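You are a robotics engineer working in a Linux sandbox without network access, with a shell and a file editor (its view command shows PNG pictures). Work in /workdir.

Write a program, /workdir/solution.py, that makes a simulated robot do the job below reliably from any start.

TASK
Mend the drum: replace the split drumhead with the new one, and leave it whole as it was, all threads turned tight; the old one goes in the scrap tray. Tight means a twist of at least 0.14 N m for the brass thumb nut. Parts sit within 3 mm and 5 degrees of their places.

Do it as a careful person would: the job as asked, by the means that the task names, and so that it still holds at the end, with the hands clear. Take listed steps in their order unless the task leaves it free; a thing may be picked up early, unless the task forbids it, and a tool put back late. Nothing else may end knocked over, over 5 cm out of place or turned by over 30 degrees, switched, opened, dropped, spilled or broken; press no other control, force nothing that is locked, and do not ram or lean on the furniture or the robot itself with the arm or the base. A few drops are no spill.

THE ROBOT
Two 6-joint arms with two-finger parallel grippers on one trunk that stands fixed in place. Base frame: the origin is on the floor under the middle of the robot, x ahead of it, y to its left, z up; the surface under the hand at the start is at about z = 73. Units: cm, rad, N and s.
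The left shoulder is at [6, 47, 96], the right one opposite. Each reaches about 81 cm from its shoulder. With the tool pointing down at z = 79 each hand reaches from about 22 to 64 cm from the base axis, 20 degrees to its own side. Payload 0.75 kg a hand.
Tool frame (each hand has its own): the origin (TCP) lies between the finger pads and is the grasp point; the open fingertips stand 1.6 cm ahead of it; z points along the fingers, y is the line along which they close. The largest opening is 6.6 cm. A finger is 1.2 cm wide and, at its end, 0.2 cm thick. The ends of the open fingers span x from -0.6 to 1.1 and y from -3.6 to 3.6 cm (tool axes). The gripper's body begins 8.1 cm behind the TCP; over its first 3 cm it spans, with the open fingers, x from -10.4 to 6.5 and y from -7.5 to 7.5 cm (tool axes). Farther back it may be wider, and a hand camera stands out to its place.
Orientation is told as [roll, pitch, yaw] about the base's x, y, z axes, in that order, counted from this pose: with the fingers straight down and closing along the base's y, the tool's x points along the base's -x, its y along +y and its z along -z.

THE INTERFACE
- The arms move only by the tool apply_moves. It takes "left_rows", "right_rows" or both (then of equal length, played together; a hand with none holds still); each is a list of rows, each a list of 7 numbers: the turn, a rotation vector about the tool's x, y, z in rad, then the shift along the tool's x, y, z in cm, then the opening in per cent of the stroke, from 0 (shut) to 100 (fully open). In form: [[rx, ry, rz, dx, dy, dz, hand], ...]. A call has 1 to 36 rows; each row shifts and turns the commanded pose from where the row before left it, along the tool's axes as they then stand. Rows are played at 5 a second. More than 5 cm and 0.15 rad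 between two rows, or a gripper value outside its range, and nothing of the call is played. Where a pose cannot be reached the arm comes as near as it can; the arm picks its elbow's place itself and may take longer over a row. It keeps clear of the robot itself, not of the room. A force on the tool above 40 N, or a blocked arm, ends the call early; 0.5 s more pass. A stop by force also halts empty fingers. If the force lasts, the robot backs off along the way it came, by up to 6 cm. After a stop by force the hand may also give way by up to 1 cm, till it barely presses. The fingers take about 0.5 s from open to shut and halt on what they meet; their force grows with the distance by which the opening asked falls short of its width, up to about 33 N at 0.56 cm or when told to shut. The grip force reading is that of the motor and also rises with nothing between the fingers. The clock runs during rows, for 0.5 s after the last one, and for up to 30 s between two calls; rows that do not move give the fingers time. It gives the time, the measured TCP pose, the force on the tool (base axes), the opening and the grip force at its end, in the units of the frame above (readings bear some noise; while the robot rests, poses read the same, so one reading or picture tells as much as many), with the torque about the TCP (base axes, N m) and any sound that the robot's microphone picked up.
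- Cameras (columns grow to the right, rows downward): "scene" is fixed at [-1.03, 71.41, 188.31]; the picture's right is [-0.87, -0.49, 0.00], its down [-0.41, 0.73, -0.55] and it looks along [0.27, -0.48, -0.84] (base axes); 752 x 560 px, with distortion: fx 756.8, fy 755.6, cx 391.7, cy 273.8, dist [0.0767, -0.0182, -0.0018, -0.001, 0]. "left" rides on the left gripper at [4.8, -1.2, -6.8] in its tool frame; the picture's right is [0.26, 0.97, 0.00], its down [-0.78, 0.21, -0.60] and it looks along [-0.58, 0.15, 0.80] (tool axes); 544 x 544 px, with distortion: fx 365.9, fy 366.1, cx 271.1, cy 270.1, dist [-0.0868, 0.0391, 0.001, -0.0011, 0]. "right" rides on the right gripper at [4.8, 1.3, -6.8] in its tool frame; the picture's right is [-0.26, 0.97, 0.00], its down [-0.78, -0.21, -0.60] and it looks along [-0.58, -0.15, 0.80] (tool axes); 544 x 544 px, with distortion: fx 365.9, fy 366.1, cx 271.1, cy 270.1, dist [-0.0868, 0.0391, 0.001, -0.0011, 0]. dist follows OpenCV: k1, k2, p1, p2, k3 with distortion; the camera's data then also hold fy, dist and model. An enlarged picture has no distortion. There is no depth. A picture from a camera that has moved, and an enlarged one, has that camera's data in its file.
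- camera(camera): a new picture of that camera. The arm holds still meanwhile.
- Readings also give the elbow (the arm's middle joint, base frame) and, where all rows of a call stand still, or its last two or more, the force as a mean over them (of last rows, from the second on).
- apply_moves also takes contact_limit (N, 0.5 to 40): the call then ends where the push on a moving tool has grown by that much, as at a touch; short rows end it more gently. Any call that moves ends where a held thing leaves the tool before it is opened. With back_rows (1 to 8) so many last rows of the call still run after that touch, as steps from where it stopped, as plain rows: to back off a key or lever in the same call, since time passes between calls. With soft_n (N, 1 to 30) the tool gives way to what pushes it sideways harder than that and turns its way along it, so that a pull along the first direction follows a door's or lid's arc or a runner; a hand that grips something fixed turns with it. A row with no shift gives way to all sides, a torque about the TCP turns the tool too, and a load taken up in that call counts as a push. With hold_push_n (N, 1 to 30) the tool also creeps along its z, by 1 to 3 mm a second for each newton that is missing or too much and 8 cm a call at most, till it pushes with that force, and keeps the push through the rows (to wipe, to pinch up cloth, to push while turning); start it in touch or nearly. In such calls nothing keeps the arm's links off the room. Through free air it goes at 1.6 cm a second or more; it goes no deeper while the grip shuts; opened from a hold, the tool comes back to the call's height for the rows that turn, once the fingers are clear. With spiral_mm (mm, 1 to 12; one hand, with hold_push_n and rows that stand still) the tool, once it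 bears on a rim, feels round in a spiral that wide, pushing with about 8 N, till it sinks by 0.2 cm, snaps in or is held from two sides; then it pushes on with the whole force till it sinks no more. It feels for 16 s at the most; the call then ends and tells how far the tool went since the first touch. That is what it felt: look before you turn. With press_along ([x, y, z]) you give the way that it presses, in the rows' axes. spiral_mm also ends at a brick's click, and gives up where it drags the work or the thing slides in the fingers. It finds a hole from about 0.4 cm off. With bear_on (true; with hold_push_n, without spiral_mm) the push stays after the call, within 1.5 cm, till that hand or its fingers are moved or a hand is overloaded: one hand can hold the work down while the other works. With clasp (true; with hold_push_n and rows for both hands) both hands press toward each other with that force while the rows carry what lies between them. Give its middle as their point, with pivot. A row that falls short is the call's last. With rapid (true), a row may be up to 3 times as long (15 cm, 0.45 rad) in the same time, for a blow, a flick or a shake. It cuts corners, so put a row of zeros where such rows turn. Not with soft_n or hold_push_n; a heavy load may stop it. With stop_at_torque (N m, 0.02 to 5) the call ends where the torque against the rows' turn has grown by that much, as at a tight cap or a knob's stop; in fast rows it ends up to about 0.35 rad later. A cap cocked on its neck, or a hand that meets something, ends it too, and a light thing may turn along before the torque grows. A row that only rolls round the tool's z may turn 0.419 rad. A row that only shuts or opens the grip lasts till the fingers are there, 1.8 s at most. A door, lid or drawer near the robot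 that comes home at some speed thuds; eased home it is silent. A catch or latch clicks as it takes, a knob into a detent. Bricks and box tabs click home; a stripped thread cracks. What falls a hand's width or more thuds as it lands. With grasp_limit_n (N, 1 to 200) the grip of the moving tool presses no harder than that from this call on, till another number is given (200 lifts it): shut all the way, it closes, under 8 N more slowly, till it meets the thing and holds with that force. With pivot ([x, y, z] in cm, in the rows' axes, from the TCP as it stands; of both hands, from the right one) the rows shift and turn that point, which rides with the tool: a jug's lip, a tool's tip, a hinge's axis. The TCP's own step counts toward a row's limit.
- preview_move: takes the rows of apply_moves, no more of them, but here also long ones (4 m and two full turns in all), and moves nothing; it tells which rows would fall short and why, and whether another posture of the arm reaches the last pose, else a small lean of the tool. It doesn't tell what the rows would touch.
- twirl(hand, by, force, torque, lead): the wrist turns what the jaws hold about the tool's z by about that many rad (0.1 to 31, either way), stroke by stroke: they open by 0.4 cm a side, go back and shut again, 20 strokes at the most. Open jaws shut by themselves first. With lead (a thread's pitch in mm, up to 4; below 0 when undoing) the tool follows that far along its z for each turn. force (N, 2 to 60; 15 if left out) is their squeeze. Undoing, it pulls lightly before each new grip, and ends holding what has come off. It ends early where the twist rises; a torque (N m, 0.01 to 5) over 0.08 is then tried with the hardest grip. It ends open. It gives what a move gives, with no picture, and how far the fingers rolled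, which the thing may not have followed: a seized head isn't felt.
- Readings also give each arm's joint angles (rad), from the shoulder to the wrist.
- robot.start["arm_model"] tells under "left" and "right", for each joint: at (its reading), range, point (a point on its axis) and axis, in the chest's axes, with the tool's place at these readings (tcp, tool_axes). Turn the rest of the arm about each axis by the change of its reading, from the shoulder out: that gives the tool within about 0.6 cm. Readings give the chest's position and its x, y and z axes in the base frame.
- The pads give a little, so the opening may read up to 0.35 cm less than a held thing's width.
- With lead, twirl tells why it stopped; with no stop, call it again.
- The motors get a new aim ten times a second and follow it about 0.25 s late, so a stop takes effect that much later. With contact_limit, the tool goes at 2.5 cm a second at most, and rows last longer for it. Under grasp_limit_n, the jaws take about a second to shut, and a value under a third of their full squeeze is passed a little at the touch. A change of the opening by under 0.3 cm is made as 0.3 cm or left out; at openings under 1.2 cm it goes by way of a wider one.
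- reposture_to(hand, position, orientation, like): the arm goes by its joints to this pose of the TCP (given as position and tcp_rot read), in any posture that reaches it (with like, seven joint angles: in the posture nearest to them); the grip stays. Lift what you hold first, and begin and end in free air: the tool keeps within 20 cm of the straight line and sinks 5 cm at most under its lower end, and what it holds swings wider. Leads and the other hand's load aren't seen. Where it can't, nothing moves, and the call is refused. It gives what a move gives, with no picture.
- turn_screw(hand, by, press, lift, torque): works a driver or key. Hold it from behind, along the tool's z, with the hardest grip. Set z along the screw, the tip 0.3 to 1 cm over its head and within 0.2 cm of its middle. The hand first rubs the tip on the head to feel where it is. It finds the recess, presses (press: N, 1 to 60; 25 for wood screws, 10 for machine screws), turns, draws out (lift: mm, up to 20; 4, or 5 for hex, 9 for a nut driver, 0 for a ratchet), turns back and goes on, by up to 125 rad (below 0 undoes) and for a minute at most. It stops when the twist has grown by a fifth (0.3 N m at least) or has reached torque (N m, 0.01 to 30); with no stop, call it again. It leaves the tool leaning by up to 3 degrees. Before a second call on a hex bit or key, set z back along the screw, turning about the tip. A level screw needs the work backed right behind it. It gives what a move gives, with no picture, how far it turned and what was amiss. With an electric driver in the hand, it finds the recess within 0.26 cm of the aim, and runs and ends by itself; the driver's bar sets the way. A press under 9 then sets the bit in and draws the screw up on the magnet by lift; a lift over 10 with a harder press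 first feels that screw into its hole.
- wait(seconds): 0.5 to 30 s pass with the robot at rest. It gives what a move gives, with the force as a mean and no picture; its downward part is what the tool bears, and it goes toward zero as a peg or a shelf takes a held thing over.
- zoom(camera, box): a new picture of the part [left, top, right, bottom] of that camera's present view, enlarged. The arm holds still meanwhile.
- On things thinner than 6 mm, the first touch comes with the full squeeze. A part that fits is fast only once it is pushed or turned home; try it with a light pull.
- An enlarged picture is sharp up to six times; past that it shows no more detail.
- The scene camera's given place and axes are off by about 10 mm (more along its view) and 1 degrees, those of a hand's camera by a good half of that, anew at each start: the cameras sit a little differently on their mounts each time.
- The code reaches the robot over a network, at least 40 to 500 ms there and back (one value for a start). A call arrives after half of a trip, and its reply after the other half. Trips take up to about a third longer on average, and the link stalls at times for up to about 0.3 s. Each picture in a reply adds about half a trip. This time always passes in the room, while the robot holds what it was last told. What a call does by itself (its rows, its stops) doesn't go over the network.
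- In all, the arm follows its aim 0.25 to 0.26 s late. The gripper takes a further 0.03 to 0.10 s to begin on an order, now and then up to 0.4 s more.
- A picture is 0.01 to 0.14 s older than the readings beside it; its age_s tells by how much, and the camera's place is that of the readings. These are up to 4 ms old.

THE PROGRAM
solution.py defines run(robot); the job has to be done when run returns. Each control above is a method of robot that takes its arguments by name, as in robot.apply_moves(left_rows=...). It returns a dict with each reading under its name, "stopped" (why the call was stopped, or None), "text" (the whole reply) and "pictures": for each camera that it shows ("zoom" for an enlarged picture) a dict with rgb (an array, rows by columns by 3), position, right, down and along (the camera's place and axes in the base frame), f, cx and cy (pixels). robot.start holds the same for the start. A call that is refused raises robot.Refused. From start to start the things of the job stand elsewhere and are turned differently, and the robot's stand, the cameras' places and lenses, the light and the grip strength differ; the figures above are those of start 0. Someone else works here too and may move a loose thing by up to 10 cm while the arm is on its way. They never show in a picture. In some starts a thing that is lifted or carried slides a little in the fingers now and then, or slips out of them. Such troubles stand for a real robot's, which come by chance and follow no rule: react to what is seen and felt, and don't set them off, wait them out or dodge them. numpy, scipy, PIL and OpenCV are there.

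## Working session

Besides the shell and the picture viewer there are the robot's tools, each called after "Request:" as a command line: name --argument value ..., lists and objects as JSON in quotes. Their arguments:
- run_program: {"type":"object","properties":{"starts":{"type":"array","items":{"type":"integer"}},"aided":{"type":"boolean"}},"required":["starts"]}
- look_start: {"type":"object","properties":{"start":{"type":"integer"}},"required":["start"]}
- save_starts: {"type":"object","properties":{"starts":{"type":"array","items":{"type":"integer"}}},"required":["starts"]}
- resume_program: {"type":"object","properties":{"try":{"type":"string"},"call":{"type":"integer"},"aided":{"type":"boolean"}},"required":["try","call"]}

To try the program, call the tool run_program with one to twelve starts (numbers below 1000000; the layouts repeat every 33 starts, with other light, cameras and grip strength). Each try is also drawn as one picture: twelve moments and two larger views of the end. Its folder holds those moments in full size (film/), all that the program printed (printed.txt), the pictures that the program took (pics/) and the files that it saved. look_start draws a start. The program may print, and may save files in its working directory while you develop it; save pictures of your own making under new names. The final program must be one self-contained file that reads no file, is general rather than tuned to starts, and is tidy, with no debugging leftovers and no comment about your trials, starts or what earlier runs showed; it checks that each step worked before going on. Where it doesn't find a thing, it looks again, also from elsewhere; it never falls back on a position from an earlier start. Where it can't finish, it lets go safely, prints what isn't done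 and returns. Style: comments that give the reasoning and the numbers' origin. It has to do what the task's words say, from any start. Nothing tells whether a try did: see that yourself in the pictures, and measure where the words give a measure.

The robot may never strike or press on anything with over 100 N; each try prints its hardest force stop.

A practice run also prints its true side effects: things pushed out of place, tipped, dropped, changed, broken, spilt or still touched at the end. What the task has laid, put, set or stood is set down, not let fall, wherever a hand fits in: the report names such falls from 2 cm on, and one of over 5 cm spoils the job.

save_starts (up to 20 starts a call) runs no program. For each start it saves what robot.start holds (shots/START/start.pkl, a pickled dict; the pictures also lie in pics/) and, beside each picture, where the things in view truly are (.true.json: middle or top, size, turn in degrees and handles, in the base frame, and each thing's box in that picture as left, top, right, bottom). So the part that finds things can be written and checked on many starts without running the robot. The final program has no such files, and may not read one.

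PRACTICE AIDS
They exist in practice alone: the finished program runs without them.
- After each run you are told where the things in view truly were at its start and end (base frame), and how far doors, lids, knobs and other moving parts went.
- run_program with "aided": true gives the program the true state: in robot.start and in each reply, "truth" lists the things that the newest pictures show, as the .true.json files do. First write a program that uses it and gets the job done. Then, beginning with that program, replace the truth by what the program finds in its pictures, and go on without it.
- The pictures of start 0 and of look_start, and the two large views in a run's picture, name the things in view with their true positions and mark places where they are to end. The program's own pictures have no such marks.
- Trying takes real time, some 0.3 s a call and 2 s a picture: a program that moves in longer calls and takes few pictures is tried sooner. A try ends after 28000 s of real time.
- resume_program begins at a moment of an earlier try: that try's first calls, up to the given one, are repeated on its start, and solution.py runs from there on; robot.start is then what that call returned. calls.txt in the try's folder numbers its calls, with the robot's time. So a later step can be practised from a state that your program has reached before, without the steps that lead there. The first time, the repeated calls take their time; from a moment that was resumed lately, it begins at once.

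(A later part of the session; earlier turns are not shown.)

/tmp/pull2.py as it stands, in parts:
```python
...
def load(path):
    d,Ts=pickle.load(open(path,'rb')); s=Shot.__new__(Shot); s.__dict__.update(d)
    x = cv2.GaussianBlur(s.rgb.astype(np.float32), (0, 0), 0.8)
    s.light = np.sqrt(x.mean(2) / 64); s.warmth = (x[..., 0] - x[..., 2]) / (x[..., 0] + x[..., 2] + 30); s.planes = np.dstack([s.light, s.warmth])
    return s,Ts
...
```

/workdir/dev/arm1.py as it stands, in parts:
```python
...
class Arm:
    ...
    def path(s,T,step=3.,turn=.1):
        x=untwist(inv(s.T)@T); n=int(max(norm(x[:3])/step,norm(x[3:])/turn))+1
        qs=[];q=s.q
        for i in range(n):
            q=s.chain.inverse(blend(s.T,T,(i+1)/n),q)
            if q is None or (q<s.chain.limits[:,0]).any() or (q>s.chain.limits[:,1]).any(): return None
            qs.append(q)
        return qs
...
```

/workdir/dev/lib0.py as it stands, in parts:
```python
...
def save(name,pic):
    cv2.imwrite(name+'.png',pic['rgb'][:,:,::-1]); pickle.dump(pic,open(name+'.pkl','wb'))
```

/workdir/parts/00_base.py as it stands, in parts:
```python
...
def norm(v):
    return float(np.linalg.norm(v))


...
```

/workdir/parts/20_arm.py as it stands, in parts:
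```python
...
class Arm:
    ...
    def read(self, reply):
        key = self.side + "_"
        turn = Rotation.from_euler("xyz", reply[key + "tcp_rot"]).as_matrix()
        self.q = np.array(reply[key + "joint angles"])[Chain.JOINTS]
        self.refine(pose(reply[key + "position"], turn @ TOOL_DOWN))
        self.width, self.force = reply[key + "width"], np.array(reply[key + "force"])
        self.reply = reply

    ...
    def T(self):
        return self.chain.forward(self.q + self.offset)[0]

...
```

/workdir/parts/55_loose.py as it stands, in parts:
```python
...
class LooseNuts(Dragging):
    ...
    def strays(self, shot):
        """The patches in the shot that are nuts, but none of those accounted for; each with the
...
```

```bash
cd /workdir && cat parts/40_workshop.py parts/55_loose.py | grep -v "#dbg"
```

```text
# ---------------------------------------------------------------- seeing and getting about

NEAREST, REACH = 26.0, 56.0  # level distances from a shoulder between which the fingers work straight down
APART = 17.0                 # between the two hands' axes; at 11 the robot's own guard steps in
MOVED = 13.0                 # how far from its last place a loose thing is looked for
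# The share of its edges that a thing has to show: to be measured by, to be found anew, and to be
# known again where it just was. Most show 0.9; other things than the one sought give 0.5 at most.
CLEAR, SEEN, GLIMPSED = 0.72, 0.66, 0.55


class Workshop:
    """Both arms, what is known of the table, and how far the drum is taken apart."""

    # Bearing toward the robot's middle, distance from the shoulder and lean of each survey view.
    SURVEY = [(1.1, 28, 0.05), (0.8, 40, 0.25), (0.0, 36, 0.25), (0.15, 22, -0.1)]
    # Distance, lean, yaw and roll of the calibration views: they turn each wrist joint both ways.
    CALIBRATION = [(32, 0.1, 0, 0), (27, 0, -0.8, 0), (27, 0, 0.8, 0),
                   (24, 0.5, 0, 0), (26, 0.1, 0, 0.3), (26, 0.1, 0, -0.3)]
    # Distance and lean of the views from which one hand watches the other at work, the best first.
    LOOKOUTS = [(27, 0.1), (27, 0.25), (31, 0.25), (31, 0.4), (36, 0.4), (36, 0.55), (42, 0.55), (48, 0.6)]

    def __init__(self, robot):
        self.arms = [Arm(robot, side, robot.start) for side in ("left", "right")]
        self.nuts = {k: 0.0 for k in range(6)}  # those on their studs, and how high above the ear
        self.hoop_on = self.head_on = True
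        self.bench = None
        self.amiss = []  # what has gone wrong without stopping the job

    @property
    def drum_shape(self):
        return drum_shape(self.nuts, self.hoop_on, self.head_on)

    def other(self, arm):
        return self.arms[1 - self.arms.index(arm)]

    @staticmethod
    def home(arm):
        return arm.posture(downward([24, arm.sign * 42, 108], 0))

    def survey(self):
        """Calibrate both arms on the drum, then map the table with the same pictures."""
        for arm in self.arms:
            arm.swing(self.home(arm))
        for height in (112, 118):
            shots = []
            for arm in self.arms:
                for inward, distance, lean in self.SURVEY:
                    yaw = -arm.sign * inward
                    place = arm.chain.shoulder * [1, 1, 0] + heading(yaw) * distance + UP * height
                    arm.swing(arm.posture(pose(place, rot(UP * yaw) @ rot([0, -lean, 0]) @ TOOL_DOWN)))
                    shots.append((arm, arm.picture()))
            drum = self.best_of(shots, self.drum_shape, TABLE, tilt=0.06, rise=2)
            drum = None if drum is None else self.calibrate(drum, shots)
            if drum is None:
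                continue
            self.drum = Thing(drum, EAR_END, EAR_TOP + NUT_H + 0.7)
            head = self.best_of(shots, HEAD, TABLE - 0.5, others=[self.drum])  # its rest is lower than the shell
            tray = self.best_of(shots, TRAY, TABLE, others=[self.drum])
            if head is not None and tray is not None:
                self.new_head, self.tray = Thing(head, RING_R, SKIN - 0.5), Thing(tray, TRAY_HALF, TRAY_TOP, True)
                self.drum_home = Thing(drum, EAR_END, 0.0)
                self.bench = Bench(bare_table([s for _, s in shots]), [self.drum, self.new_head, self.tray])
                return
        raise Trouble("the drum, the new head and the tray were not all found")

    def best_of(self, shots, shape, z, **options):
        """The level pose from the nearest of the shots that show the shape well, or None."""
        found = []
        for arm, shot in shots:
            self.place_shot(arm, shot)
            fit = find(shot, shape, flat(45, 0, z), 100, **options)
            if fit.share > 0.8:
                found.append((norm(fit.T[:3, 3] - shot.T[:3, 3]) - 100 * fit.share, len(found), fit.T))
        return levelled(min(found)[2], z) if found else None

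    @staticmethod
    def place_shot(arm, shot):
        """Give a shot taken with open fingers the pose that the newest calibration tells."""
        T = arm.chain.forward(shot.q + arm.offset)[0]
        shot.T, shot.hidden[:] = T @ arm.mount, 0
        for hull in finger_hulls(STROKE):
            shot.hide(apply(T, hull))

    def calibrate(self, drum, shots):
        """Returns the drum's pose, or None. The views are taken anew if they disagree, as they do
        where the drum is moved meanwhile."""
        for _ in range(3):
            calibration = Calibration(self.arms, drum)
            for arm in self.arms:
                for i, (distance, lean, yaw, roll) in enumerate(self.CALIBRATION):
                    postures = (arm.posture(arm.viewing(drum[:3, 3] + UP * 6, distance, lean + more, yaw, roll))
                                for more in (0, 0.15, 0.3, 0.45, 0.6))
                    q = next((q for q in postures if q is not None), None)
                    if q is None:
                        continue
                    arm.swing(q)
                    shot = arm.picture()
                    if i < 3 and calibration.add_fingers(arm, shot):
                        calibration.solve()
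                    self.place_shot(arm, shot)
                    shots.append((arm, shot))
                    fit = find(shot, self.drum_shape, drum, MOVED, tilt=0.06, rise=2)
                    if fit.share > CLEAR:
                        fit = fit_edges([shot], self.drum_shape, fit.T, [2, 2, 2, 0.06, 0.06, 0.1], (6, 4))
                        calibration.add_drum(arm, shot, fit)
                        drum = calibration.solve()
                arm.swing(self.home(arm))
            if calibration.sound():
                return drum
        return None

    def clearance(self, arm, T, besides=()):
        fingers = [[0, side * (arm.opening * STROKE / 200 + 0.3), TIP] for side in (1, -1)]
        return self.bench.clearance(apply(T, np.vstack([GRIPPER, fingers, arm.load])), besides)

    def go(self, arm, q, width=None, pace=1.0, company=False):
        """Swing to q through free air, by a higher way where the direct one passes too close.
        The other arm makes way first, unless its company is wanted."""
        other = self.other(arm)
        if not company and np.abs(other.q - self.home(other)).max() > 0.2:
            self.go(other, self.home(other), company=True)
        A, B = (arm.chain.forward(x + arm.offset)[0] for x in (arm.q, q))
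        ends = [(T[:3, 3], self.clearance(arm, T) - 0.2) for T in (A, B)]

        def clear(T):  # by 2.5 cm, as the arm trails and sags; by less only near an end that is tight itself
            needed = (room + 0.15 * max(norm(T[:3, 3] - p) - 3, 0) for p, room in ends)
            return self.clearance(arm, T) > min(2.5, *needed)

        for rise, inward in ((0, 0), (3, 0), (6, 0), (3, 8), (6, 8), (10, 0), (10, 12), (16, 12)):
            stops = [self.raised(arm, arm.q, rise), self.raised(arm, q, rise), q] if rise else [q]
            if inward:
                stops.insert(1, self.raised(arm, (arm.q + q) / 2, rise, inward))
            way = [a + (b - a) * t for a, b in zip([arm.q] + stops, stops) for t in np.linspace(0.05, 1, 20)]
            if all(clear(arm.chain.forward(x + arm.offset)[0]) for x in way):
                break
        else:
            stops = [self.raised(arm, arm.q, 10), self.home(arm), self.raised(arm, q, 10), q]
        arm.swing(*stops, width=width, pace=pace)

    @staticmethod
    def raised(arm, q, rise, inward=0.0):
        """The posture that much higher and nearer; drawn in more where it would be out of reach."""
        T = arm.chain.forward(q + arm.offset)[0]
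        for more in (0.0, 0.3, 0.6, 1.0):
            higher = arm.solve(shifted(T, rise * UP - (inward + more * rise) * heading(arm.toward(T[:3, 3]))), q)
            if higher is not None:
                return higher
        return q

    def view(self, arm, target, distance, yaw=0.0, **options):
        """Take the hand to where it sees the target; returns the picture, or None."""
        for lean in (0, 0.15, -0.15, 0.3, -0.3, 0.45, 0.6, 0.75):
            T = arm.viewing(target, distance, lean, yaw)
            q = arm.posture(T) if self.clearance(arm, T) > 3 else None
            if q is not None:
                self.go(arm, q, None if len(arm.load) else STROKE, **options)
                return arm.look()
        return None

    def locate(self, thing, shape, name, arm=None, **looseness):
        """Bring a thing's pose up to date, from farther and farther off until it is seen. Returns
        the pose as fitted, with its tilt and height, and the picture."""
        arm = arm or min(self.arms, key=lambda a: a.distance(thing.at))
        others = [t for t in self.bench.things if t.half > REST_R and t.gap(thing.at) > 0]
        for looker, distance, yaw in ((arm, 27, 0), (arm, 38, 0.5), (self.other(arm), 38, 0), (arm, 42, -0.5)):
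            within = MOVED if distance < 30 else 2 * MOVED
            shot = self.view(looker, thing.at + UP * shape.height, distance, yaw)
            if shot is None:
                continue
            fit = match([shot], shape, thing.T, **looseness)
            if fit.share < 0.85:
                fit = max(fit, find(shot, shape, thing.T, within, others, **looseness), key=lambda f: f.share)
            if fit.share > SEEN:
                thing.T = levelled(fit.T, thing.at[2])
                return fit.T, shot
        raise Trouble(f"the {name} is not to be seen")

    def close_look(self, shot, thing, shape, pivot=ORIGIN, swing=0.0, step=0.1, tilt=0.005, rise=0.12,
                   enough=GLIMPSED):
        """Fit a thing in a picture from close by, where reflections take more of its edges; returns
        its pose as this camera tells it, or None."""
        fit = match_turned(shot, shape, thing.T, pivot, swing, tilt=tilt, rise=rise, step=step)
        if fit.share < enough or fit.count < 30:
            return None
        thing.T = levelled(fit.T, thing.at[2])
        return fit.T

    def lookout(self, arm, poses):
        """The other arm's posture for seeing the drum, well apart from this hand at these poses, or None."""
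        eye, target = self.other(arm), self.drum.at + UP * 6
        shaft = np.outer(np.linspace(-24, TIP, 9), UP)
        busy = np.vstack([apply(T, shaft) for T in poses])
        for distance, lean in self.LOOKOUTS:
            T = eye.viewing(target, distance, lean)
            apart = np.linalg.norm(apply(T, shaft)[:, None] - busy, axis=-1).min()
            q = eye.posture(T) if apart > APART and self.clearance(eye, T) > 3 else None
            if q is not None:
                return q
        return None

    def watch(self, arm, poses):
        """Take the other hand to its lookout. Whatever it measures near the drum shares its errors
        with its own fit of the drum."""
        q = self.lookout(arm, poses)
        if q is None:
            raise Trouble("the drum cannot be watched by the free hand")
        self.go(self.other(arm), q, STROKE, company=True)

    def watched(self, arm):
        """The other hand's picture, with this hand marked as covering the view."""
        shot = self.other(arm).look()
        arm.picture()  # its pose at about the same moment
        for hull in (*finger_hulls(arm.width), GRIPPER):
            shot.hide(apply(arm.T, hull), 8)
        return shot

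    def free_spots(self, arm, near, room, edge, handle=0.0, from_drum=-np.inf):
        """Places on the table with so much room, the nearest to `near` first. The arm reaches a
        point that lies `handle` short of each; `from_drum` also counts from where the drum first stood."""
        bench, distance = self.bench, arm.distance(GRID) - handle
        drum = np.minimum(self.drum.gap(GRID), self.drum_home.gap(GRID))
        free = ((bench.room(GRID) > room) & (drum > from_drum) & (bench.from_edge(GRID) > edge)
                & (bench.from_clutter(GRID) > max(room + 2, 11)) & (distance > NEAREST) & (distance < REACH - 3))
        spots = GRID[::2, ::2][free[::2, ::2]]
        order = np.argsort(np.linalg.norm(spots - near[:2], axis=1))
        return np.c_[spots[order], np.full(len(order), TABLE)]


# ---------------------------------------------------------------- nuts off their studs

NUT_OPEN = 3.1                                     # clears the nut's head by half a centimetre
KNURL = (NECK_H + NUT_H) / 2                       # the middle of a nut's head
NUT_GRIP = TIP + 0.85                              # how far the TCP stands over a held nut's foot
LIES_AT = (1.22, math.pi / 2)                      # a fallen nut rests on neck and head, or on its head
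LEAN = 0.7                                         # the hand's body then just clears the table
NUT_PARTS = [np.array([heading(a) * r + UP * z for a in np.arange(16) * math.pi / 8 for z in zs])
             for r, zs in ((NECK_R, (0, NECK_H)), (NUT_R, (NECK_H, NUT_H - 0.05)))]


def holds_nut(arm):
    return 1.85 < arm.width < 2.3


def nut_corners(T):
    return apply(T, np.vstack(NUT_PARTS))


def resting(p, tilt, yaw):
    """The pose of a nut that is tilted toward yaw and rests with its head's middle over p."""
    T = pose(R=rot(UP * yaw) @ rot([0, tilt, 0])) @ pose(-UP * KNURL)
    return shifted(T, p - UP * nut_corners(T)[:, 2].min())


def leaning(nut, yaw, lean, turn, depth=0.5):
    """The tool pose that leans toward yaw and has the nut's head so far behind its fingertips."""
    R = rot(UP * yaw) @ rot([0, lean, 0]) @ rot(UP * turn) @ TOOL_DOWN
    return pose(apply(nut, UP * KNURL), R) @ pose([-PAD_MIDDLE, 0, depth - TIP])


def overlap(shot, patch, T):
    """Shift the nut at T level until its silhouette lies on the patch; returns the share that
    the two have in common, and the pose."""
    def middle(mask):
        m = cv2.moments(mask, True)
        return shot.on_plane(np.array([m["m10"], m["m01"]]) / (m["m00"] + 1e-9), apply(T, UP * KNURL)[2])[0]

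    T = shifted(T, middle(patch) - apply(T, UP * KNURL))
    for _ in range(2):
        drawn = shot.covered(*(apply(T, part) for part in NUT_PARTS)) & (shot.hidden == 0)
        T = shifted(T, (middle(patch) - middle(drawn)) * drawn.any())
    return (drawn & patch).sum() / (drawn | patch).sum(), T


class LooseNuts(Dragging):

    def __init__(self, robot):
        super().__init__(robot)
        self.parked = {}  # the nuts that stand on the table, by their studs

    @staticmethod
    def close_on_nut(arm, foot, force):
        """Shut the fingers on the nut whose foot is at that place; they centre it between them.
        They open again where they meet something else."""
        arm.nut = apply(inv(arm.T), foot) * [1, 0, 1]
        arm.hand(0, force)
        if holds_nut(arm):
            return True
        arm.hand(NUT_OPEN)
        return False

    @staticmethod
    def see_held_nut(arm, shot):
        """Measure where the held nut sits, in a shot with the fingers not masked. False where it is
        gone, cannot be made out, or has slid to the edge of the pads."""
        if not holds_nut(arm):
            arm.load = NOTHING
            return False
        fits = []
        for slid in (0.0, 1.0):
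            nut = arm.T @ pose(arm.nut + UP * slid, TOOL_DOWN)
            found = search_edges([shot], NUT, nut, lattice((0.5, 0.04), (0.12, 0.04), (0.6, 0.04)))
            fits.append(fit_edges([shot], NUT, found, [0.5, 0.5, 0.5, 0.002, 0.002, 1e-4], (6, 4, 4)))
        fit = fits[fits[1].share > fits[0].share + 0.05]
        if fit.share > 0.6:
            arm.nut = apply(inv(arm.T), fit.T[:3, 3])
        arm.load = nut_corners(pose(arm.nut, TOOL_DOWN))
        return fit.share > 0.7 and abs(arm.nut[0] - PAD_MIDDLE) < 0.55 and arm.nut[2] < NUT_GRIP + 0.5

    def set_nut_down(self, arm, G):
        """The nut stands on a narrow neck and falls if the hand strains against it, so it is
        barely let touch, and the fingers open slowly."""
        arm.move(shifted(G, UP * 0.7), step=1.0)
        arm.move(shifted(G, -UP * 0.05), step=0.2)
        if arm.T[2, 3] > G[2, 3] + 0.15:
            arm.sink(arm.T[2, 3] - G[2, 3])
        arm.wrist([[0.0] * 6 + [100 * width / STROKE] for width in (2.5, 2.5, 2.5, NUT_OPEN)])
        self.let_go(arm, NUT_OPEN)

    def upright_grip(self, arm, p):
        """The upright tool pose for a nut standing at p that leaves the hand most room, and that room."""
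        def room(G):
            return min(self.bench.clearance(apply(G, GRIPPER)), 2.5)
        G = max((arm.upright(p + UP * NUT_GRIP, r) for r in (0, 0.8, -0.8, 1.6, -1.6, 2.4, -2.4)), key=room)
        return G, room(G)

    def note_parked(self, k, nut):
        self.parked[k], nut.top = nut, NUT_H + 1  # the least touch fells it
        self.bench.things.append(nut)

    def park_nut(self, arm, k):
        """Stand the held nut, which is stud k's, at this arm's end of the table, out of the work's way."""
        end = np.array([self.bench.near + 12, (self.bench.left if arm.sign > 0 else self.bench.right) - 14 * arm.sign])
        grips = (self.upright_grip(arm, spot) for spot in self.free_spots(arm, end, 4.2, 8.5, from_drum=9))
        G = next((G for G, room in grips if room > 1.5), None)
        if G is None:
            raise Trouble("there is no room on the table for a nut")
        self.go(arm, arm.posture(shifted(G, UP * 3)))
        self.see_held_nut(arm, arm.picture())
        if holds_nut(arm):
            nut = Thing(flat(G[0, 3], G[1, 3], TABLE), NUT_R, NUT_H)
            self.set_nut_down(arm, arm.plumb(nut.at) @ pose(-arm.nut))
            if self.close_look(arm.look(), nut, NUT, enough=0.75) is not None:
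                self.note_parked(k, nut)
                return
        self.retrieve(k, arm.T[:3, 3])

    def fetch_nut(self, arm, k):
        """Pick stud k's nut off the table. Where that fails, it is left standing for another try."""
        nut = self.parked.pop(k)
        self.go(arm, arm.posture(shifted(self.upright_grip(arm, nut.at)[0], UP * 3.5)), NUT_OPEN)
        self.bench.things.remove(nut)
        if self.close_look(arm.look(), nut, NUT, enough=0.75) is not None:
            G = arm.plumb(nut.at + UP * NUT_GRIP)
            arm.move(shifted(G, UP * 1.8), step=1.0)
            arm.settle(shifted(G, UP * 1.8), (0.25, 0.25, 0.5), tries=3)
            arm.move(G, step=0.6)
            T = self.close_look(arm.look(), nut, NUT, step=0.06, rise=0.15)
            if T is not None:
                arm.settle(arm.plumb(T[:3, 3] + UP * NUT_GRIP) @ pose([-0.14, 0, 0]), (0.08, 0.15, 0.17))
                self.close_on_nut(arm, T[:3, 3], HARD)
            arm.rise(3)
            if self.see_held_nut(arm, arm.picture()):
                return True
        if holds_nut(arm):
            self.park_nut(arm, k)
        else:
            self.retrieve(k, nut.at)
        return False

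    def strays(self, shot):
        """The patches in the shot that are nuts, but none of those accounted for; each with the
        place under it, on the table or on the drum's skin."""
        known = [nut.at for nut in self.parked.values()]
        known += [apply(self.drum.T, stud(k) + UP * (EAR_TOP + lift)) for k, lift in self.nuts.items()]
        rest = NUT_PARTS[0] * [REST_R / NECK_R, REST_R / NECK_R, REST_TOP / NECK_H] + [*self.new_head.at[:2], TABLE]
        explained = shot.covered(rest, *(p + NUT_PARTS[1] for p in known))  # the wooden rest has their colour
        for patch in brass_patches(shot):
            if (patch & explained).sum() > 0.15 * patch.sum():
                continue
            share, T = overlap(shot, patch, flat(0, 0, TABLE + SKIN))
            if norm((T[:3, 3] - self.drum.at)[:2]) > HOOP_IN:
                share, T = overlap(shot, patch, flat(0, 0, TABLE))
            p = T[:3, 3]
            if share > 0.55 and self.bench.from_clutter(p) > 0 and min(a.distance(p) for a in self.arms) < REACH + 12:
                yield p, patch

    def spot_nut(self, near):
        """Look about `near`, then in wider and wider rings, for a stray nut; returns its place."""
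        self.locate(self.drum, self.drum_shape, "drum")
        near = np.r_[near[:2], TABLE]
        rings = [near + heading(2 * math.pi * i / n) * r for r, n in ((0, 1), (14, 4), (30, 8)) for i in range(n)]
        for target in (p for p in rings if self.bench.from_edge(p) > -5):
            for arm in sorted(self.arms, key=lambda a: a.distance(target)):
                shot = self.view(arm, target, 36)
                places = [] if shot is None else [p for p, _ in self.strays(shot)]
                if places:
                    return min(places, key=lambda p: norm(p - near))
        raise Trouble("a nut has got lost")

    def see_nut(self, p):
        """How the stray nut at p rests, from two sides close by: its tilt, yaw and place, or None."""
        arm, views = min(self.arms, key=lambda a: a.distance(p)), []
        for yaw in (0.8, -0.8, 0.0, 1.6, -1.6):
            shots = (self.view(arm, p + UP, distance, yaw) for distance in (16, 21))
            shot = next((shot for shot in shots if shot is not None), None)
            found = [] if shot is None else [(q, patch) for q, patch in self.strays(shot) if norm(q - p) < 2.5]
            if found:
                p, patch = min(found, key=lambda f: norm(f[0] - p))
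                views.append((shot, patch))
            if len(views) == 2:
                break
        else:
            return None
        options = []
        for tilt, yaw in [(0, 0), (math.pi, 0)] + [(t, y) for t in LIES_AT for y in np.arange(48) * math.pi / 24]:
            shares, poses = zip(*(overlap(shot, patch, resting(p, tilt, yaw)) for shot, patch in views))
            A, B = (apply(T, UP * KNURL)[:2] for T in poses)
            options.append((sum(shares) - 0.1 * norm(A - B), tilt, yaw, (*(A + B) / 2, p[2])))
        _, tilt, yaw, p = max(options)
        return tilt, yaw, np.array(p)

    def way_down(self, arm, G):
        """The posture 5 cm over the tool pose G, or None where the hand has no room or reach there."""
        if self.bench.clearance(apply(G, GRIPPER)) < 0.6:
            return None
        return arm.through([shifted(G, UP * 5), G])

    def stray_grips(self, tilt, yaw, p):
        """The ways to grip a stray nut: first across its head, those ahead that allow most righting;
        for a lying one last from any side, which does only for laying it elsewhere."""
        def sides(arm):
            return arm.toward(p) + math.pi + np.array([0, 0.8, -0.8, 1.6, -1.6])

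        arms = sorted(self.arms, key=lambda a: a.distance(p))
        leans = LEAN * np.array([1, 0.5, 0, -0.5, -1] if tilt else [0, 0.5, 1])
        options = [(arm, toward, lean) for lean in leans for arm in arms
                   for toward in ([yaw] if tilt in LIES_AT else sides(arm))]
        options += [(arm, toward, lean) for lean in (0, LEAN / 2, LEAN) for arm in arms for toward in sides(arm)]
        for arm, toward, lean in options:
            for turn in (0, math.pi):
                G = leaning(resting(p, tilt, yaw), toward, lean, turn)
                tips = apply(G, [[PAD_MIDDLE, side * 2.2, TIP] for side in (1, -1)])
                if (p[2] > TABLE + 1 or self.bench.room(tips).min() > 0) and self.way_down(arm, G) is not None:
                    yield arm, toward, lean, turn

    def right_nut(self, tilt, yaw, p):
        """Take a stray nut with the hand leaning one way and set it down in the open with the hand
        leaning the other way. From within 0.36 rad of upright it rocks onto its foot; where that
        cannot be reached, it is laid so that it can next time. Returns where it is then."""
        arm, toward, lean, turn = next(self.stray_grips(tilt, yaw, p), [None] * 4)
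        if arm is None:
            if self.drum.gap(p) > 8:
                raise Trouble("a stray nut cannot be gripped")
            self.shift_drum(shifted(self.drum.T, unit((self.drum.at - p) * [1, 1, 0]) * 6))
            return p
        nut = resting(p, tilt, yaw)
        self.go(arm, self.way_down(arm, leaning(nut, toward, lean, turn)), 3.6)
        shot = arm.look()
        for q, patch in self.strays(shot):
            if norm(q - p) < 1.5:
                nut = overlap(shot, patch, nut)[1]
        depth = 0.5 if tilt < math.pi else 0.3 - 0.45 * abs(lean)  # an upturned nut's head lies on the table
        G = leaning(nut, toward, lean, turn, depth)
        arm.move(shifted(G, UP * 1.5), step=1.0)
        arm.move(G, step=0.4)
        arm.settle(G, (0.2, 0.3, 0.2), point=UP * TIP)
        if arm.hand(0, HARD) < NECK_R:
            arm.hand(NUT_OPEN)
        arm.rise(3)
        if arm.opening or arm.width < NECK_R:
            return p
        arm.load = nut_corners(inv(G) @ nut)
        least = max(tilt - lean - LEAN, 0.0)
        new_tilt = least if tilt not in LIES_AT or (toward == yaw and least < 0.25) else tilt
        for spot in self.free_spots(arm, arm.chain.shoulder + heading(0) * 36, 7, 7, from_drum=9)[::7]:
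            for toward in arm.toward(spot) + np.array([1.57, -1.57, 2.4, -2.4]):
                G = leaning(resting(spot, new_tilt, toward), toward, lean + new_tilt - tilt, turn, depth)
                later = [leaning(resting(spot, math.pi / 2, toward + a), toward + a, LEAN, 0) for a in (-0.2, 0.2)]
                if all(self.way_down(arm, T) is not None for T in [G] + (later if new_tilt > 0.25 else [])):
                    self.go(arm, self.way_down(arm, G))
                    if arm.width < NECK_R:
                        arm.load = NOTHING
                        return (p + spot) / 2
                    self.set_nut_down(arm, G)
                    return spot
        raise Trouble("there is no room on the table for a nut")

    def retrieve(self, k, near):
        """Find stud k's nut, which has slipped, fallen or been moved, and get it to stand in reach."""
        for arm in self.arms:
            arm.load = NOTHING
        for _ in range(7):
            near = self.spot_nut(near)
            rest = self.see_nut(near)
            if rest is None:
                continue
            tilt, _, p = rest
            if (tilt == 0 and p[2] < TABLE + 1 and self.bench.room(p) > 2.5
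                    and any(a.distance(p) < REACH - 1 and self.upright_grip(a, p)[1] > 1 for a in self.arms)):
                self.note_parked(k, Thing(flat(*p), NUT_R, NUT_H))
                return
            near = self.right_nut(*rest)
        raise Trouble("a stray nut could not be stood up")
```

```bash
cd /workdir && cmp solution.py runs/078_start125/solution.py && echo "same as the file that ran"; python3 dev/lint.py; grep -n -A16 "def viewing" solution.py; cat runs/078_start118/pics/1848_right.json | tr -d ' \n' | cut -c1-500; echo; cat /tmp/p101.py | head -30
```

```text
same as the file that ran
undefined set()
unused {'run'}
unknown attrs set()
long lines []
983:    def viewing(self, target, distance, lean, yaw=0.0, roll=0.0):
984-        """The tool pose that shows the target between the open fingertips."""
985-        R = rot(UP * self.toward(target)) @ rot([0, -lean, 0]) @ rot(UP * yaw) @ rot([roll, 0, 0]) @ TOOL_DOWN
986-        eye = self.mount[:3, 3]
987-        return pose(target - R @ (eye + distance * unit(np.array([0.5, 0, TIP]) - eye)), R)
988-
989-    def toward(self, p):
990-        return bearing(p[:2] - self.chain.shoulder[:2])
991-
992-    def distance(self, P):
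993-        return np.linalg.norm(P[..., :2] - self.chain.shoulder[:2], axis=-1)
994-
995-
996-# ---------------------------------------------------------------- calibration
997-
998-def root(information):
999-    values, vectors = np.linalg.eigh(information)
{"position":[32.22,-8.01,103.42],"right":[-0.5483,0.8362,-0.0164],"down":[0.6612,0.4454,0.6036],"along":[0.5121,0.3201,-0.7971],"f":365.9,"cx":271.1,"cy":270.1,"fy":366.1,"dist":[-0.0868,0.0391,0.001,-0.0011,0],"model":"radial","age_s":0.105}

import json, cv2, numpy as np, sys
src=open('/tmp/prod_v3.py').read(); exec(src)
np.set_printoptions(precision=2,suppress=True)
def S(n,run='069_start101'):
    d=json.load(open(f'/workdir/runs/{run}/pics/{n}.json')); d['rgb']=cv2.imread(f'/workdir/runs/{run}/pics/{n}.png')[:,:,::-1].copy(); return Shot(d)
def draw(shot,*fits):
    im=shot.rgb[:,:,::-1].copy()
    for (shape,T),c in zip(fits,[(0,255,0),(0,0,255),(255,0,0)]):
        for u in edge_samples(shot,shape,T)[0]: cv2.circle(im,(int(u[0]),int(u[1])),1,c,-1)
    return im
if __name__=='__main__':
    a=S('628_left'); sh=drum_shape({},False,False)
    best=max((find(a,sh,flat(38,-18,z),10,tilt=0.1,rise=2) for z in (72,73,74)),key=lambda f:f.share); print(best.share,untwist(best.T))
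    b=S('631_left'); D=b.T@inv(a.T)@best.T if 0 else best.T
    fits=[match([b],HEAD,D@pose([0,0,z])@pose(R=inv(D)[:3,:3]@rot(heading(y)*t)),step=0.4,tilt=0.2,rise=2) for z in (3,5,7) for t in (0,0.2,0.35) for y in (2.6,3.14)]
    f=max(fits,key=lambda f:f.share); print([round(x.share,2) for x in fits]); 
    L=pose(D[:3,3],D[:3,:3]@rot(-UP*bearing(D[:3,0])))
    print('held',f.share,'skin middle',apply(inv(L)@f.T,UP*SKIN),'normal',(inv(L)@f.T)[:3,2])
    c=S('645_right'); g=max((match([c],HEAD,flat(39,-20,z),step=0.4,tilt=0.2,rise=2) for z in (73,74,75)),key=lambda f:f.share)
    s=max((match_turned(c,SHELL,flat(38,-18,z,bearing(D[:3,0])),ORIGIN,0.17,cover=(HEAD,g.T),step=0.3,tilt=0.1,rise=2) for z in (72,73,74)),key=lambda f:f.share)
    L=pose(s.T[:3,3],s.T[:3,:3]@rot(-UP*bearing(s.T[:3,0])))
    print('lying',g.share,s.share,apply(inv(L)@g.T,UP*SKIN),(inv(L)@g.T)[:3,2], bearing(s.T[:3,0])%(math.pi/3))
    r=S('632_right'); print(r.T[:3,3], r.T[:3,2])
    cv2.imwrite('/tmp/a.png',np.hstack([draw(b,(HEAD,f.T),(sh,D)),draw(c,(HEAD,g.T),(SHELL,s.T))]))
```

```bash
cd /workdir && cat > /tmp/slips.py <<'E'
import glob,os,json
import numpy as np
M={'left':([4.8,-1.2,-6.8],[[0.26,0.97,0],[-0.78,0.21,-0.6],[-0.58,0.15,0.8]]),'right':([4.8,1.3,-6.8],[[-0.26,0.97,0],[-0.78,-0.21,-0.6],[-0.58,-0.15,0.8]])}
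for d in sorted(glob.glob('runs/078_start*')):
    fs=sorted(glob.glob(d+'/pics/*.json'),key=lambda f:int(os.path.basename(f).split('_')[0]))
    rows=[]
    for f in fs:
        n,cam=os.path.basename(f)[:-5].split('_')[:2]
        if cam not in M: continue
        j=json.load(open(f)); eye,A=map(np.array,M[cam]); g=np.array([0.5,0,1.6])-eye; g/=np.linalg.norm(g)
        w=np.array([j['right'],j['down'],j['along']]).T@(A@g); p=np.array(j['position'])
        t=(73-p[2])/w[2]; rows.append((int(n),cam,t,(p+t*w)[:2]))
    hits=[]
    for a,b in zip(rows,rows[1:]):
        if a[0]>40 and 32<a[2]<39 and 14<b[2]<24 and b[1]: 
            hits.append((a[0],a[1][0],round(a[2],1),b[0],round(b[2],1),b[3].round(0).tolist()))
    # see_nut: two successive views of one table point from about 17 cm
    pairs=[(a[0],a[1],round(a[2],1),round(b[2],1),a[3].round(0).tolist()) for a,b in zip(rows,rows[1:]) if a[1]==b[1] and 15.5<a[2]<23.5 and 15.5<b[2]<23.5 and np.linalg.norm(a[3]-b[3])<2.5]
    print(d[9:],len(rows),pairs[:14])
E
python3 /tmp/slips.py | cut -c1-700
```

```text
start112 542 [(65, 'right', np.float64(17.4), np.float64(17.4), [39.0, -25.0]), (68, 'right', np.float64(17.4), np.float64(17.2), [40.0, -26.0]), (73, 'right', np.float64(17.2), np.float64(18.0), [39.0, -25.0]), (82, 'right', np.float64(18.0), np.float64(17.3), [39.0, -25.0]), (91, 'right', np.float64(17.3), np.float64(17.6), [39.0, -24.0]), (99, 'right', np.float64(17.6), np.float64(17.9), [39.0, -24.0]), (105, 'right', np.float64(17.9), np.float64(17.7), [39.0, -24.0]), (112, 'right', np.float64(17.7), np.float64(17.8), [39.0, -24.0]), (118, 'right', np.float64(17.8), np.float64(17.3), [39.0, -24.0]), (123, 'right', np.float64(17.3), np.float64(18.6), [38.0, -23.0]), (125, 'right', np.floa
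start113 471 [(67, 'left', np.float64(17.3), np.float64(16.9), [30.0, 12.0]), (72, 'left', np.float64(16.9), np.float64(16.7), [30.0, 11.0]), (78, 'left', np.float64(16.7), np.float64(17.3), [30.0, 13.0]), (85, 'left', np.float64(17.3), np.float64(17.2), [30.0, 13.0]), (93, 'left', np.float64(17.2), np.float64(17.2), [30.0, 12.0]), (99, 'left', np.float64(17.2), np.float64(17.3), [30.0, 12.0]), (105, 'left', np.float64(17.3), np.float64(17.1), [30.0, 12.0]), (112, 'left', np.float64(17.1), np.float64(17.1), [30.0, 12.0]), (118, 'left', np.float64(17.1), np.float64(17.1), [30.0, 12.0]), (121, 'left', np.float64(17.1), np.float64(18.4), [31.0, 13.0]), (123, 'left', np.float64(18.4), np.float64
start114 521 [(63, 'right', np.float64(17.0), np.float64(17.4), [32.0, -24.0]), (69, 'right', np.float64(17.4), np.float64(17.5), [33.0, -24.0]), (74, 'right', np.float64(17.5), np.float64(17.1), [32.0, -23.0]), (82, 'right', np.float64(17.1), np.float64(17.1), [32.0, -23.0]), (88, 'right', np.float64(17.1), np.float64(17.1), [32.0, -23.0]), (94, 'right', np.float64(17.1), np.float64(17.1), [32.0, -23.0]), (100, 'right', np.float64(17.1), np.float64(17.1), [32.0, -23.0]), (106, 'right', np.float64(17.1), np.float64(17.0), [32.0, -23.0]), (112, 'right', np.float64(17.0), np.float64(17.1), [32.0, -23.0]), (115, 'right', np.float64(17.1), np.float64(18.5), [32.0, -22.0]), (117, 'right', np.floa
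start115 486 [(63, 'left', np.float64(17.3), np.float64(17.2), [32.0, 9.0]), (67, 'left', np.float64(17.2), np.float64(16.9), [32.0, 8.0]), (72, 'left', np.float64(16.9), np.float64(17.5), [32.0, 9.0]), (81, 'left', np.float64(17.5), np.float64(17.0), [32.0, 9.0]), (89, 'left', np.float64(17.0), np.float64(17.4), [32.0, 9.0]), (98, 'left', np.float64(17.4), np.float64(17.1), [32.0, 9.0]), (105, 'left', np.float64(17.1), np.float64(17.1), [32.0, 9.0]), (111, 'left', np.float64(17.1), np.float64(17.0), [32.0, 9.0]), (117, 'left', np.float64(17.0), np.float64(16.9), [32.0, 9.0]), (120, 'left', np.float64(16.9), np.float64(17.9), [33.0, 10.0]), (122, 'left', np.float64(17.9), np.float64(20.2), [
start116 546 [(65, 'right', np.float64(17.6), np.float64(17.7), [29.0, -11.0]), (71, 'right', np.float64(17.7), np.float64(17.7), [31.0, -12.0]), (77, 'right', np.float64(17.7), np.float64(17.5), [30.0, -11.0]), (84, 'right', np.float64(17.5), np.float64(17.5), [29.0, -11.0]), (90, 'right', np.float64(17.5), np.float64(17.5), [29.0, -11.0]), (97, 'right', np.float64(17.5), np.float64(17.5), [29.0, -11.0]), (103, 'right', np.float64(17.5), np.float64(17.4), [29.0, -11.0]), (109, 'right', np.float64(17.4), np.float64(17.4), [29.0, -11.0]), (115, 'right', np.float64(17.4), np.float64(17.4), [29.0, -11.0]), (118, 'right', np.float64(17.4), np.float64(18.6), [28.0, -10.0]), (120, 'right', np.floa
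start117 511 [(62, 'right', np.float64(17.2), np.float64(17.2), [29.0, -18.0]), (66, 'right', np.float64(17.2), np.float64(17.2), [30.0, -19.0]), (71, 'right', np.float64(17.2), np.float64(17.0), [29.0, -18.0]), (77, 'right', np.float64(17.0), np.float64(16.9), [28.0, -18.0]), (84, 'right', np.float64(16.9), np.float64(17.4), [29.0, -18.0]), (92, 'right', np.float64(17.4), np.float64(17.2), [29.0, -18.0]), (103, 'right', np.float64(17.2), np.float64(17.2), [29.0, -18.0]), (109, 'right', np.float64(17.2), np.float64(17.2), [29.0, -18.0]), (115, 'right', np.float64(17.2), np.float64(17.2), [29.0, -18.0]), (118, 'right', np.float64(17.2), np.float64(18.5), [28.0, -17.0]), (120, 'right', np.floa
start118 469 [(67, 'right', np.float64(17.5), np.float64(17.3), [35.0, -13.0]), (74, 'right', np.float64(17.3), np.float64(17.3), [36.0, -14.0]), (79, 'right', np.float64(17.3), np.float64(17.3), [35.0, -13.0]), (85, 'right', np.float64(17.3), np.float64(17.3), [35.0, -13.0]), (91, 'right', np.float64(17.3), np.float64(17.3), [35.0, -13.0]), (97, 'right', np.float64(17.3), np.float64(17.1), [35.0, -13.0]), (103, 'right', np.float64(17.1), np.float64(17.3), [35.0, -13.0]), (110, 'right', np.float64(17.3), np.float64(17.3), [35.0, -13.0]), (116, 'right', np.float64(17.3), np.float64(17.3), [35.0, -13.0]), (120, 'right', np.float64(17.3), np.float64(18.4), [34.0, -11.0]), (122, 'right', np.floa
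start119 552 [(64, 'left', np.float64(17.3), np.float64(17.1), [32.0, 10.0]), (70, 'left', np.float64(17.1), np.float64(17.2), [32.0, 8.0]), (75, 'left', np.float64(17.2), np.float64(16.7), [32.0, 10.0]), (84, 'left', np.float64(16.7), np.float64(16.7), [32.0, 10.0]), (90, 'left', np.float64(16.7), np.float64(16.7), [32.0, 10.0]), (96, 'left', np.float64(16.7), np.float64(17.0), [32.0, 10.0]), (107, 'left', np.float64(17.0), np.float64(16.9), [32.0, 10.0]), (113, 'left', np.float64(16.9), np.float64(16.9), [32.0, 10.0]), (119, 'left', np.float64(16.9), np.float64(16.9), [32.0, 10.0]), (122, 'left', np.float64(16.9), np.float64(18.0), [33.0, 11.0]), (124, 'left', np.float64(18.0), np.float64(
start120 473 [(63, 'right', np.float64(17.0), np.float64(17.1), [34.0, -15.0]), (69, 'right', np.float64(17.1), np.float64(17.0), [35.0, -16.0]), (74, 'right', np.float64(17.0), np.float64(17.0), [34.0, -15.0]), (81, 'right', np.float64(17.0), np.float64(17.1), [34.0, -15.0]), (88, 'right', np.float64(17.1), np.float64(17.0), [34.0, -15.0]), (94, 'right', np.float64(17.0), np.float64(17.0), [34.0, -15.0]), (100, 'right', np.float64(17.0), np.float64(17.0), [34.0, -15.0]), (106, 'right', np.float64(17.0), np.float64(17.1), [34.0, -15.0]), (112, 'right', np.float64(17.1), np.float64(17.1), [34.0, -15.0]), (116, 'right', np.float64(17.1), np.float64(18.4), [33.0, -14.0]), (118, 'right', np.floa
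start121 578 [(62, 'right', np.float64(17.2), np.float64(17.1), [37.0, -14.0]), (66, 'right', np.float64(17.1), np.float64(16.9), [38.0, -14.0]), (71, 'right', np.float64(16.9), np.float64(17.4), [37.0, -14.0]), (84, 'right', np.float64(17.4), np.float64(17.5), [37.0, -14.0]), (92, 'right', np.float64(17.5), np.float64(17.3), [37.0, -14.0]), (101, 'right', np.float64(17.3), np.float64(17.0), [37.0, -13.0]), (108, 'right', np.float64(17.0), np.float64(17.1), [37.0, -14.0]), (114, 'right', np.float64(17.1), np.float64(17.0), [37.0, -14.0]), (120, 'right', np.float64(17.0), np.float64(17.0), [37.0, -14.0]), (126, 'right', np.float64(17.0), np.float64(17.6), [36.0, -12.0]), (128, 'right', np.flo
start122 497 [(63, 'right', np.float64(17.8), np.float64(17.4), [28.0, -9.0]), (68, 'right', np.float64(17.4), np.float64(17.3), [29.0, -9.0]), (73, 'right', np.float64(17.3), np.float64(17.8), [28.0, -9.0]), (82, 'right', np.float64(17.8), np.float64(17.8), [28.0, -9.0]), (89, 'right', np.float64(17.8), np.float64(17.5), [28.0, -9.0]), (97, 'right', np.float64(17.5), np.float64(17.4), [28.0, -9.0]), (103, 'right', np.float64(17.4), np.float64(17.4), [28.0, -9.0]), (109, 'right', np.float64(17.4), np.float64(17.4), [28.0, -9.0]), (115, 'right', np.float64(17.4), np.float64(17.5), [28.0, -9.0]), (118, 'right', np.float64(17.5), np.float64(18.7), [27.0, -8.0]), (120, 'right', np.float64(18.7),
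start125 538 [(62, 'right', np.float64(17.3), np.float64(17.3), [39.0, -19.0]), (66, 'right', np.float64(17.3), np.float64(17.1), [40.0, -20.0]), (71, 'right', np.float64(17.1), np.float64(17.6), [39.0, -19.0]), (80, 'right', np.float64(17.6), np.float64(17.8), [39.0, -19.0]), (86, 'right', np.float64(17.8), np.float64(17.3), [39.0, -19.0]), (93, 'right', np.float64(17.3), np.float64(17.1), [39.0, -19.0]), (102, 'right', np.float64(17.1), np.float64(17.5), [39.0, -20.0]), (110, 'right', np.float64(17.5), np.float64(17.6), [39.0, -20.0]), (116, 'right', np.float64(17.6), np.float64(17.2), [39.0, -20.0]), (122, 'right', np.float64(17.2), np.float64(18.4), [39.0, -18.0]), (124, 'right', np.floa
```

```bash
cd /workdir && python3 - <<'E' | cut -c1-330
src=open('/tmp/slips.py').read().split("    hits=[]")[0]
src+='''    hits=[(a[0],a[1][0],round(float(a[2])),b[0],b[1][0],round(float(b[2])),b[3].round(0).tolist()) for a,b,c in zip(rows,rows[1:],rows[2:]) if a[0]>50 and 32<a[2]<39.5 and 15<b[2]<24 and 15<c[2]<24 and np.linalg.norm(b[3]-c[3])<3 and c[0]-b[0]<9 and np.linalg.norm(a[3]-b[3])>0]
    print(d[9:],len(hits),[h for h in hits if abs(h[2]-36)<=1][:5])
'''
exec(src)
E
```

```text
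start112 3 [(779, 'r', 37, 782, 'r', 18, [42.0, -47.0]), (801, 'r', 37, 803, 'r', 18, [43.0, -47.0])]
start113 1 [(1610, 'l', 35, 1613, 'l', 21, [34.0, 5.0])]
start114 5 [(435, 'r', 36, 438, 'r', 21, [45.0, -13.0]), (1121, 'r', 36, 1123, 'r', 21, [44.0, -15.0]), (1338, 'r', 36, 1340, 'r', 21, [39.0, -13.0]), (1366, 'r', 37, 1368, 'r', 21, [39.0, -13.0]), (1534, 'r', 36, 1536, 'r', 21, [38.0, -13.0])]
start115 0 []
start116 5 [(1072, 'r', 35, 1074, 'r', 21, [38.0, -8.0]), (1090, 'r', 36, 1092, 'r', 22, [39.0, -11.0]), (1115, 'r', 35, 1117, 'r', 17, [40.0, -11.0]), (1138, 'r', 35, 1140, 'r', 17, [42.0, -46.0]), (1161, 'r', 36, 1163, 'r', 17, [43.0, -46.0])]
start117 8 [(450, 'r', 35, 453, 'r', 21, [37.0, -8.0]), (1351, 'r', 35, 1353, 'r', 21, [42.0, -11.0]), (1445, 'r', 36, 1447, 'r', 21, [41.0, -8.0]), (1464, 'r', 35, 1466, 'r', 22, [40.0, -8.0]), (1484, 'r', 36, 1486, 'r', 21, [41.0, -8.0])]
start118 0 []
start119 1 []
start120 3 [(1530, 'r', 35, 1532, 'r', 21, [44.0, -8.0]), (1611, 'r', 35, 1613, 'r', 21, [44.0, -9.0]), (1678, 'r', 35, 1680, 'r', 21, [38.0, -6.0])]
start121 0 []
start122 2 [(785, 'r', 35, 787, 'r', 17, [44.0, -66.0]), (806, 'r', 36, 808, 'r', 17, [42.0, -47.0])]
start125 9 [(289, 'r', 37, 291, 'r', 21, [40.0, -17.0]), (441, 'r', 36, 443, 'r', 21, [46.0, -17.0]), (1181, 'r', 36, 1183, 'r', 21, [45.0, -17.0]), (1400, 'r', 36, 1402, 'r', 21, [44.0, -15.0]), (1425, 'r', 37, 1428, 'r', 21, [44.0, -16.0])]
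```

```bash
cd /workdir && python3 - <<'E'
import glob,os
from PIL import Image, ImageDraw
S=228
rows=[('112',755,815),('116',1030,1095),('116',1096,1175),('122',762,820)]
W=Image.new('RGB',(7*S,8*S))
for r,(s,a,b) in enumerate(rows):
    fs=[f for f in sorted(glob.glob(f'runs/078_start{s}/pics/*.png'),key=lambda f:int(os.path.basename(f).split('_')[0])) if a<=int(os.path.basename(f).split('_')[0])<=b]
    print(s,len(fs))
    if len(fs)>14: fs=[fs[round(i*(len(fs)-1)/13)] for i in range(14)]
    for i,f in enumerate(fs):
        im=Image.open(f).resize((S,S)); ImageDraw.Draw(im).text((3,3),s+' '+os.path.basename(f)[:-4],fill=(255,0,0))
        W.paste(im,((i%7)*S,(2*r+i//7)*S))
W.save('/tmp/strays.png')
E
```

```text
112 18
116 19
116 20
122 16
```

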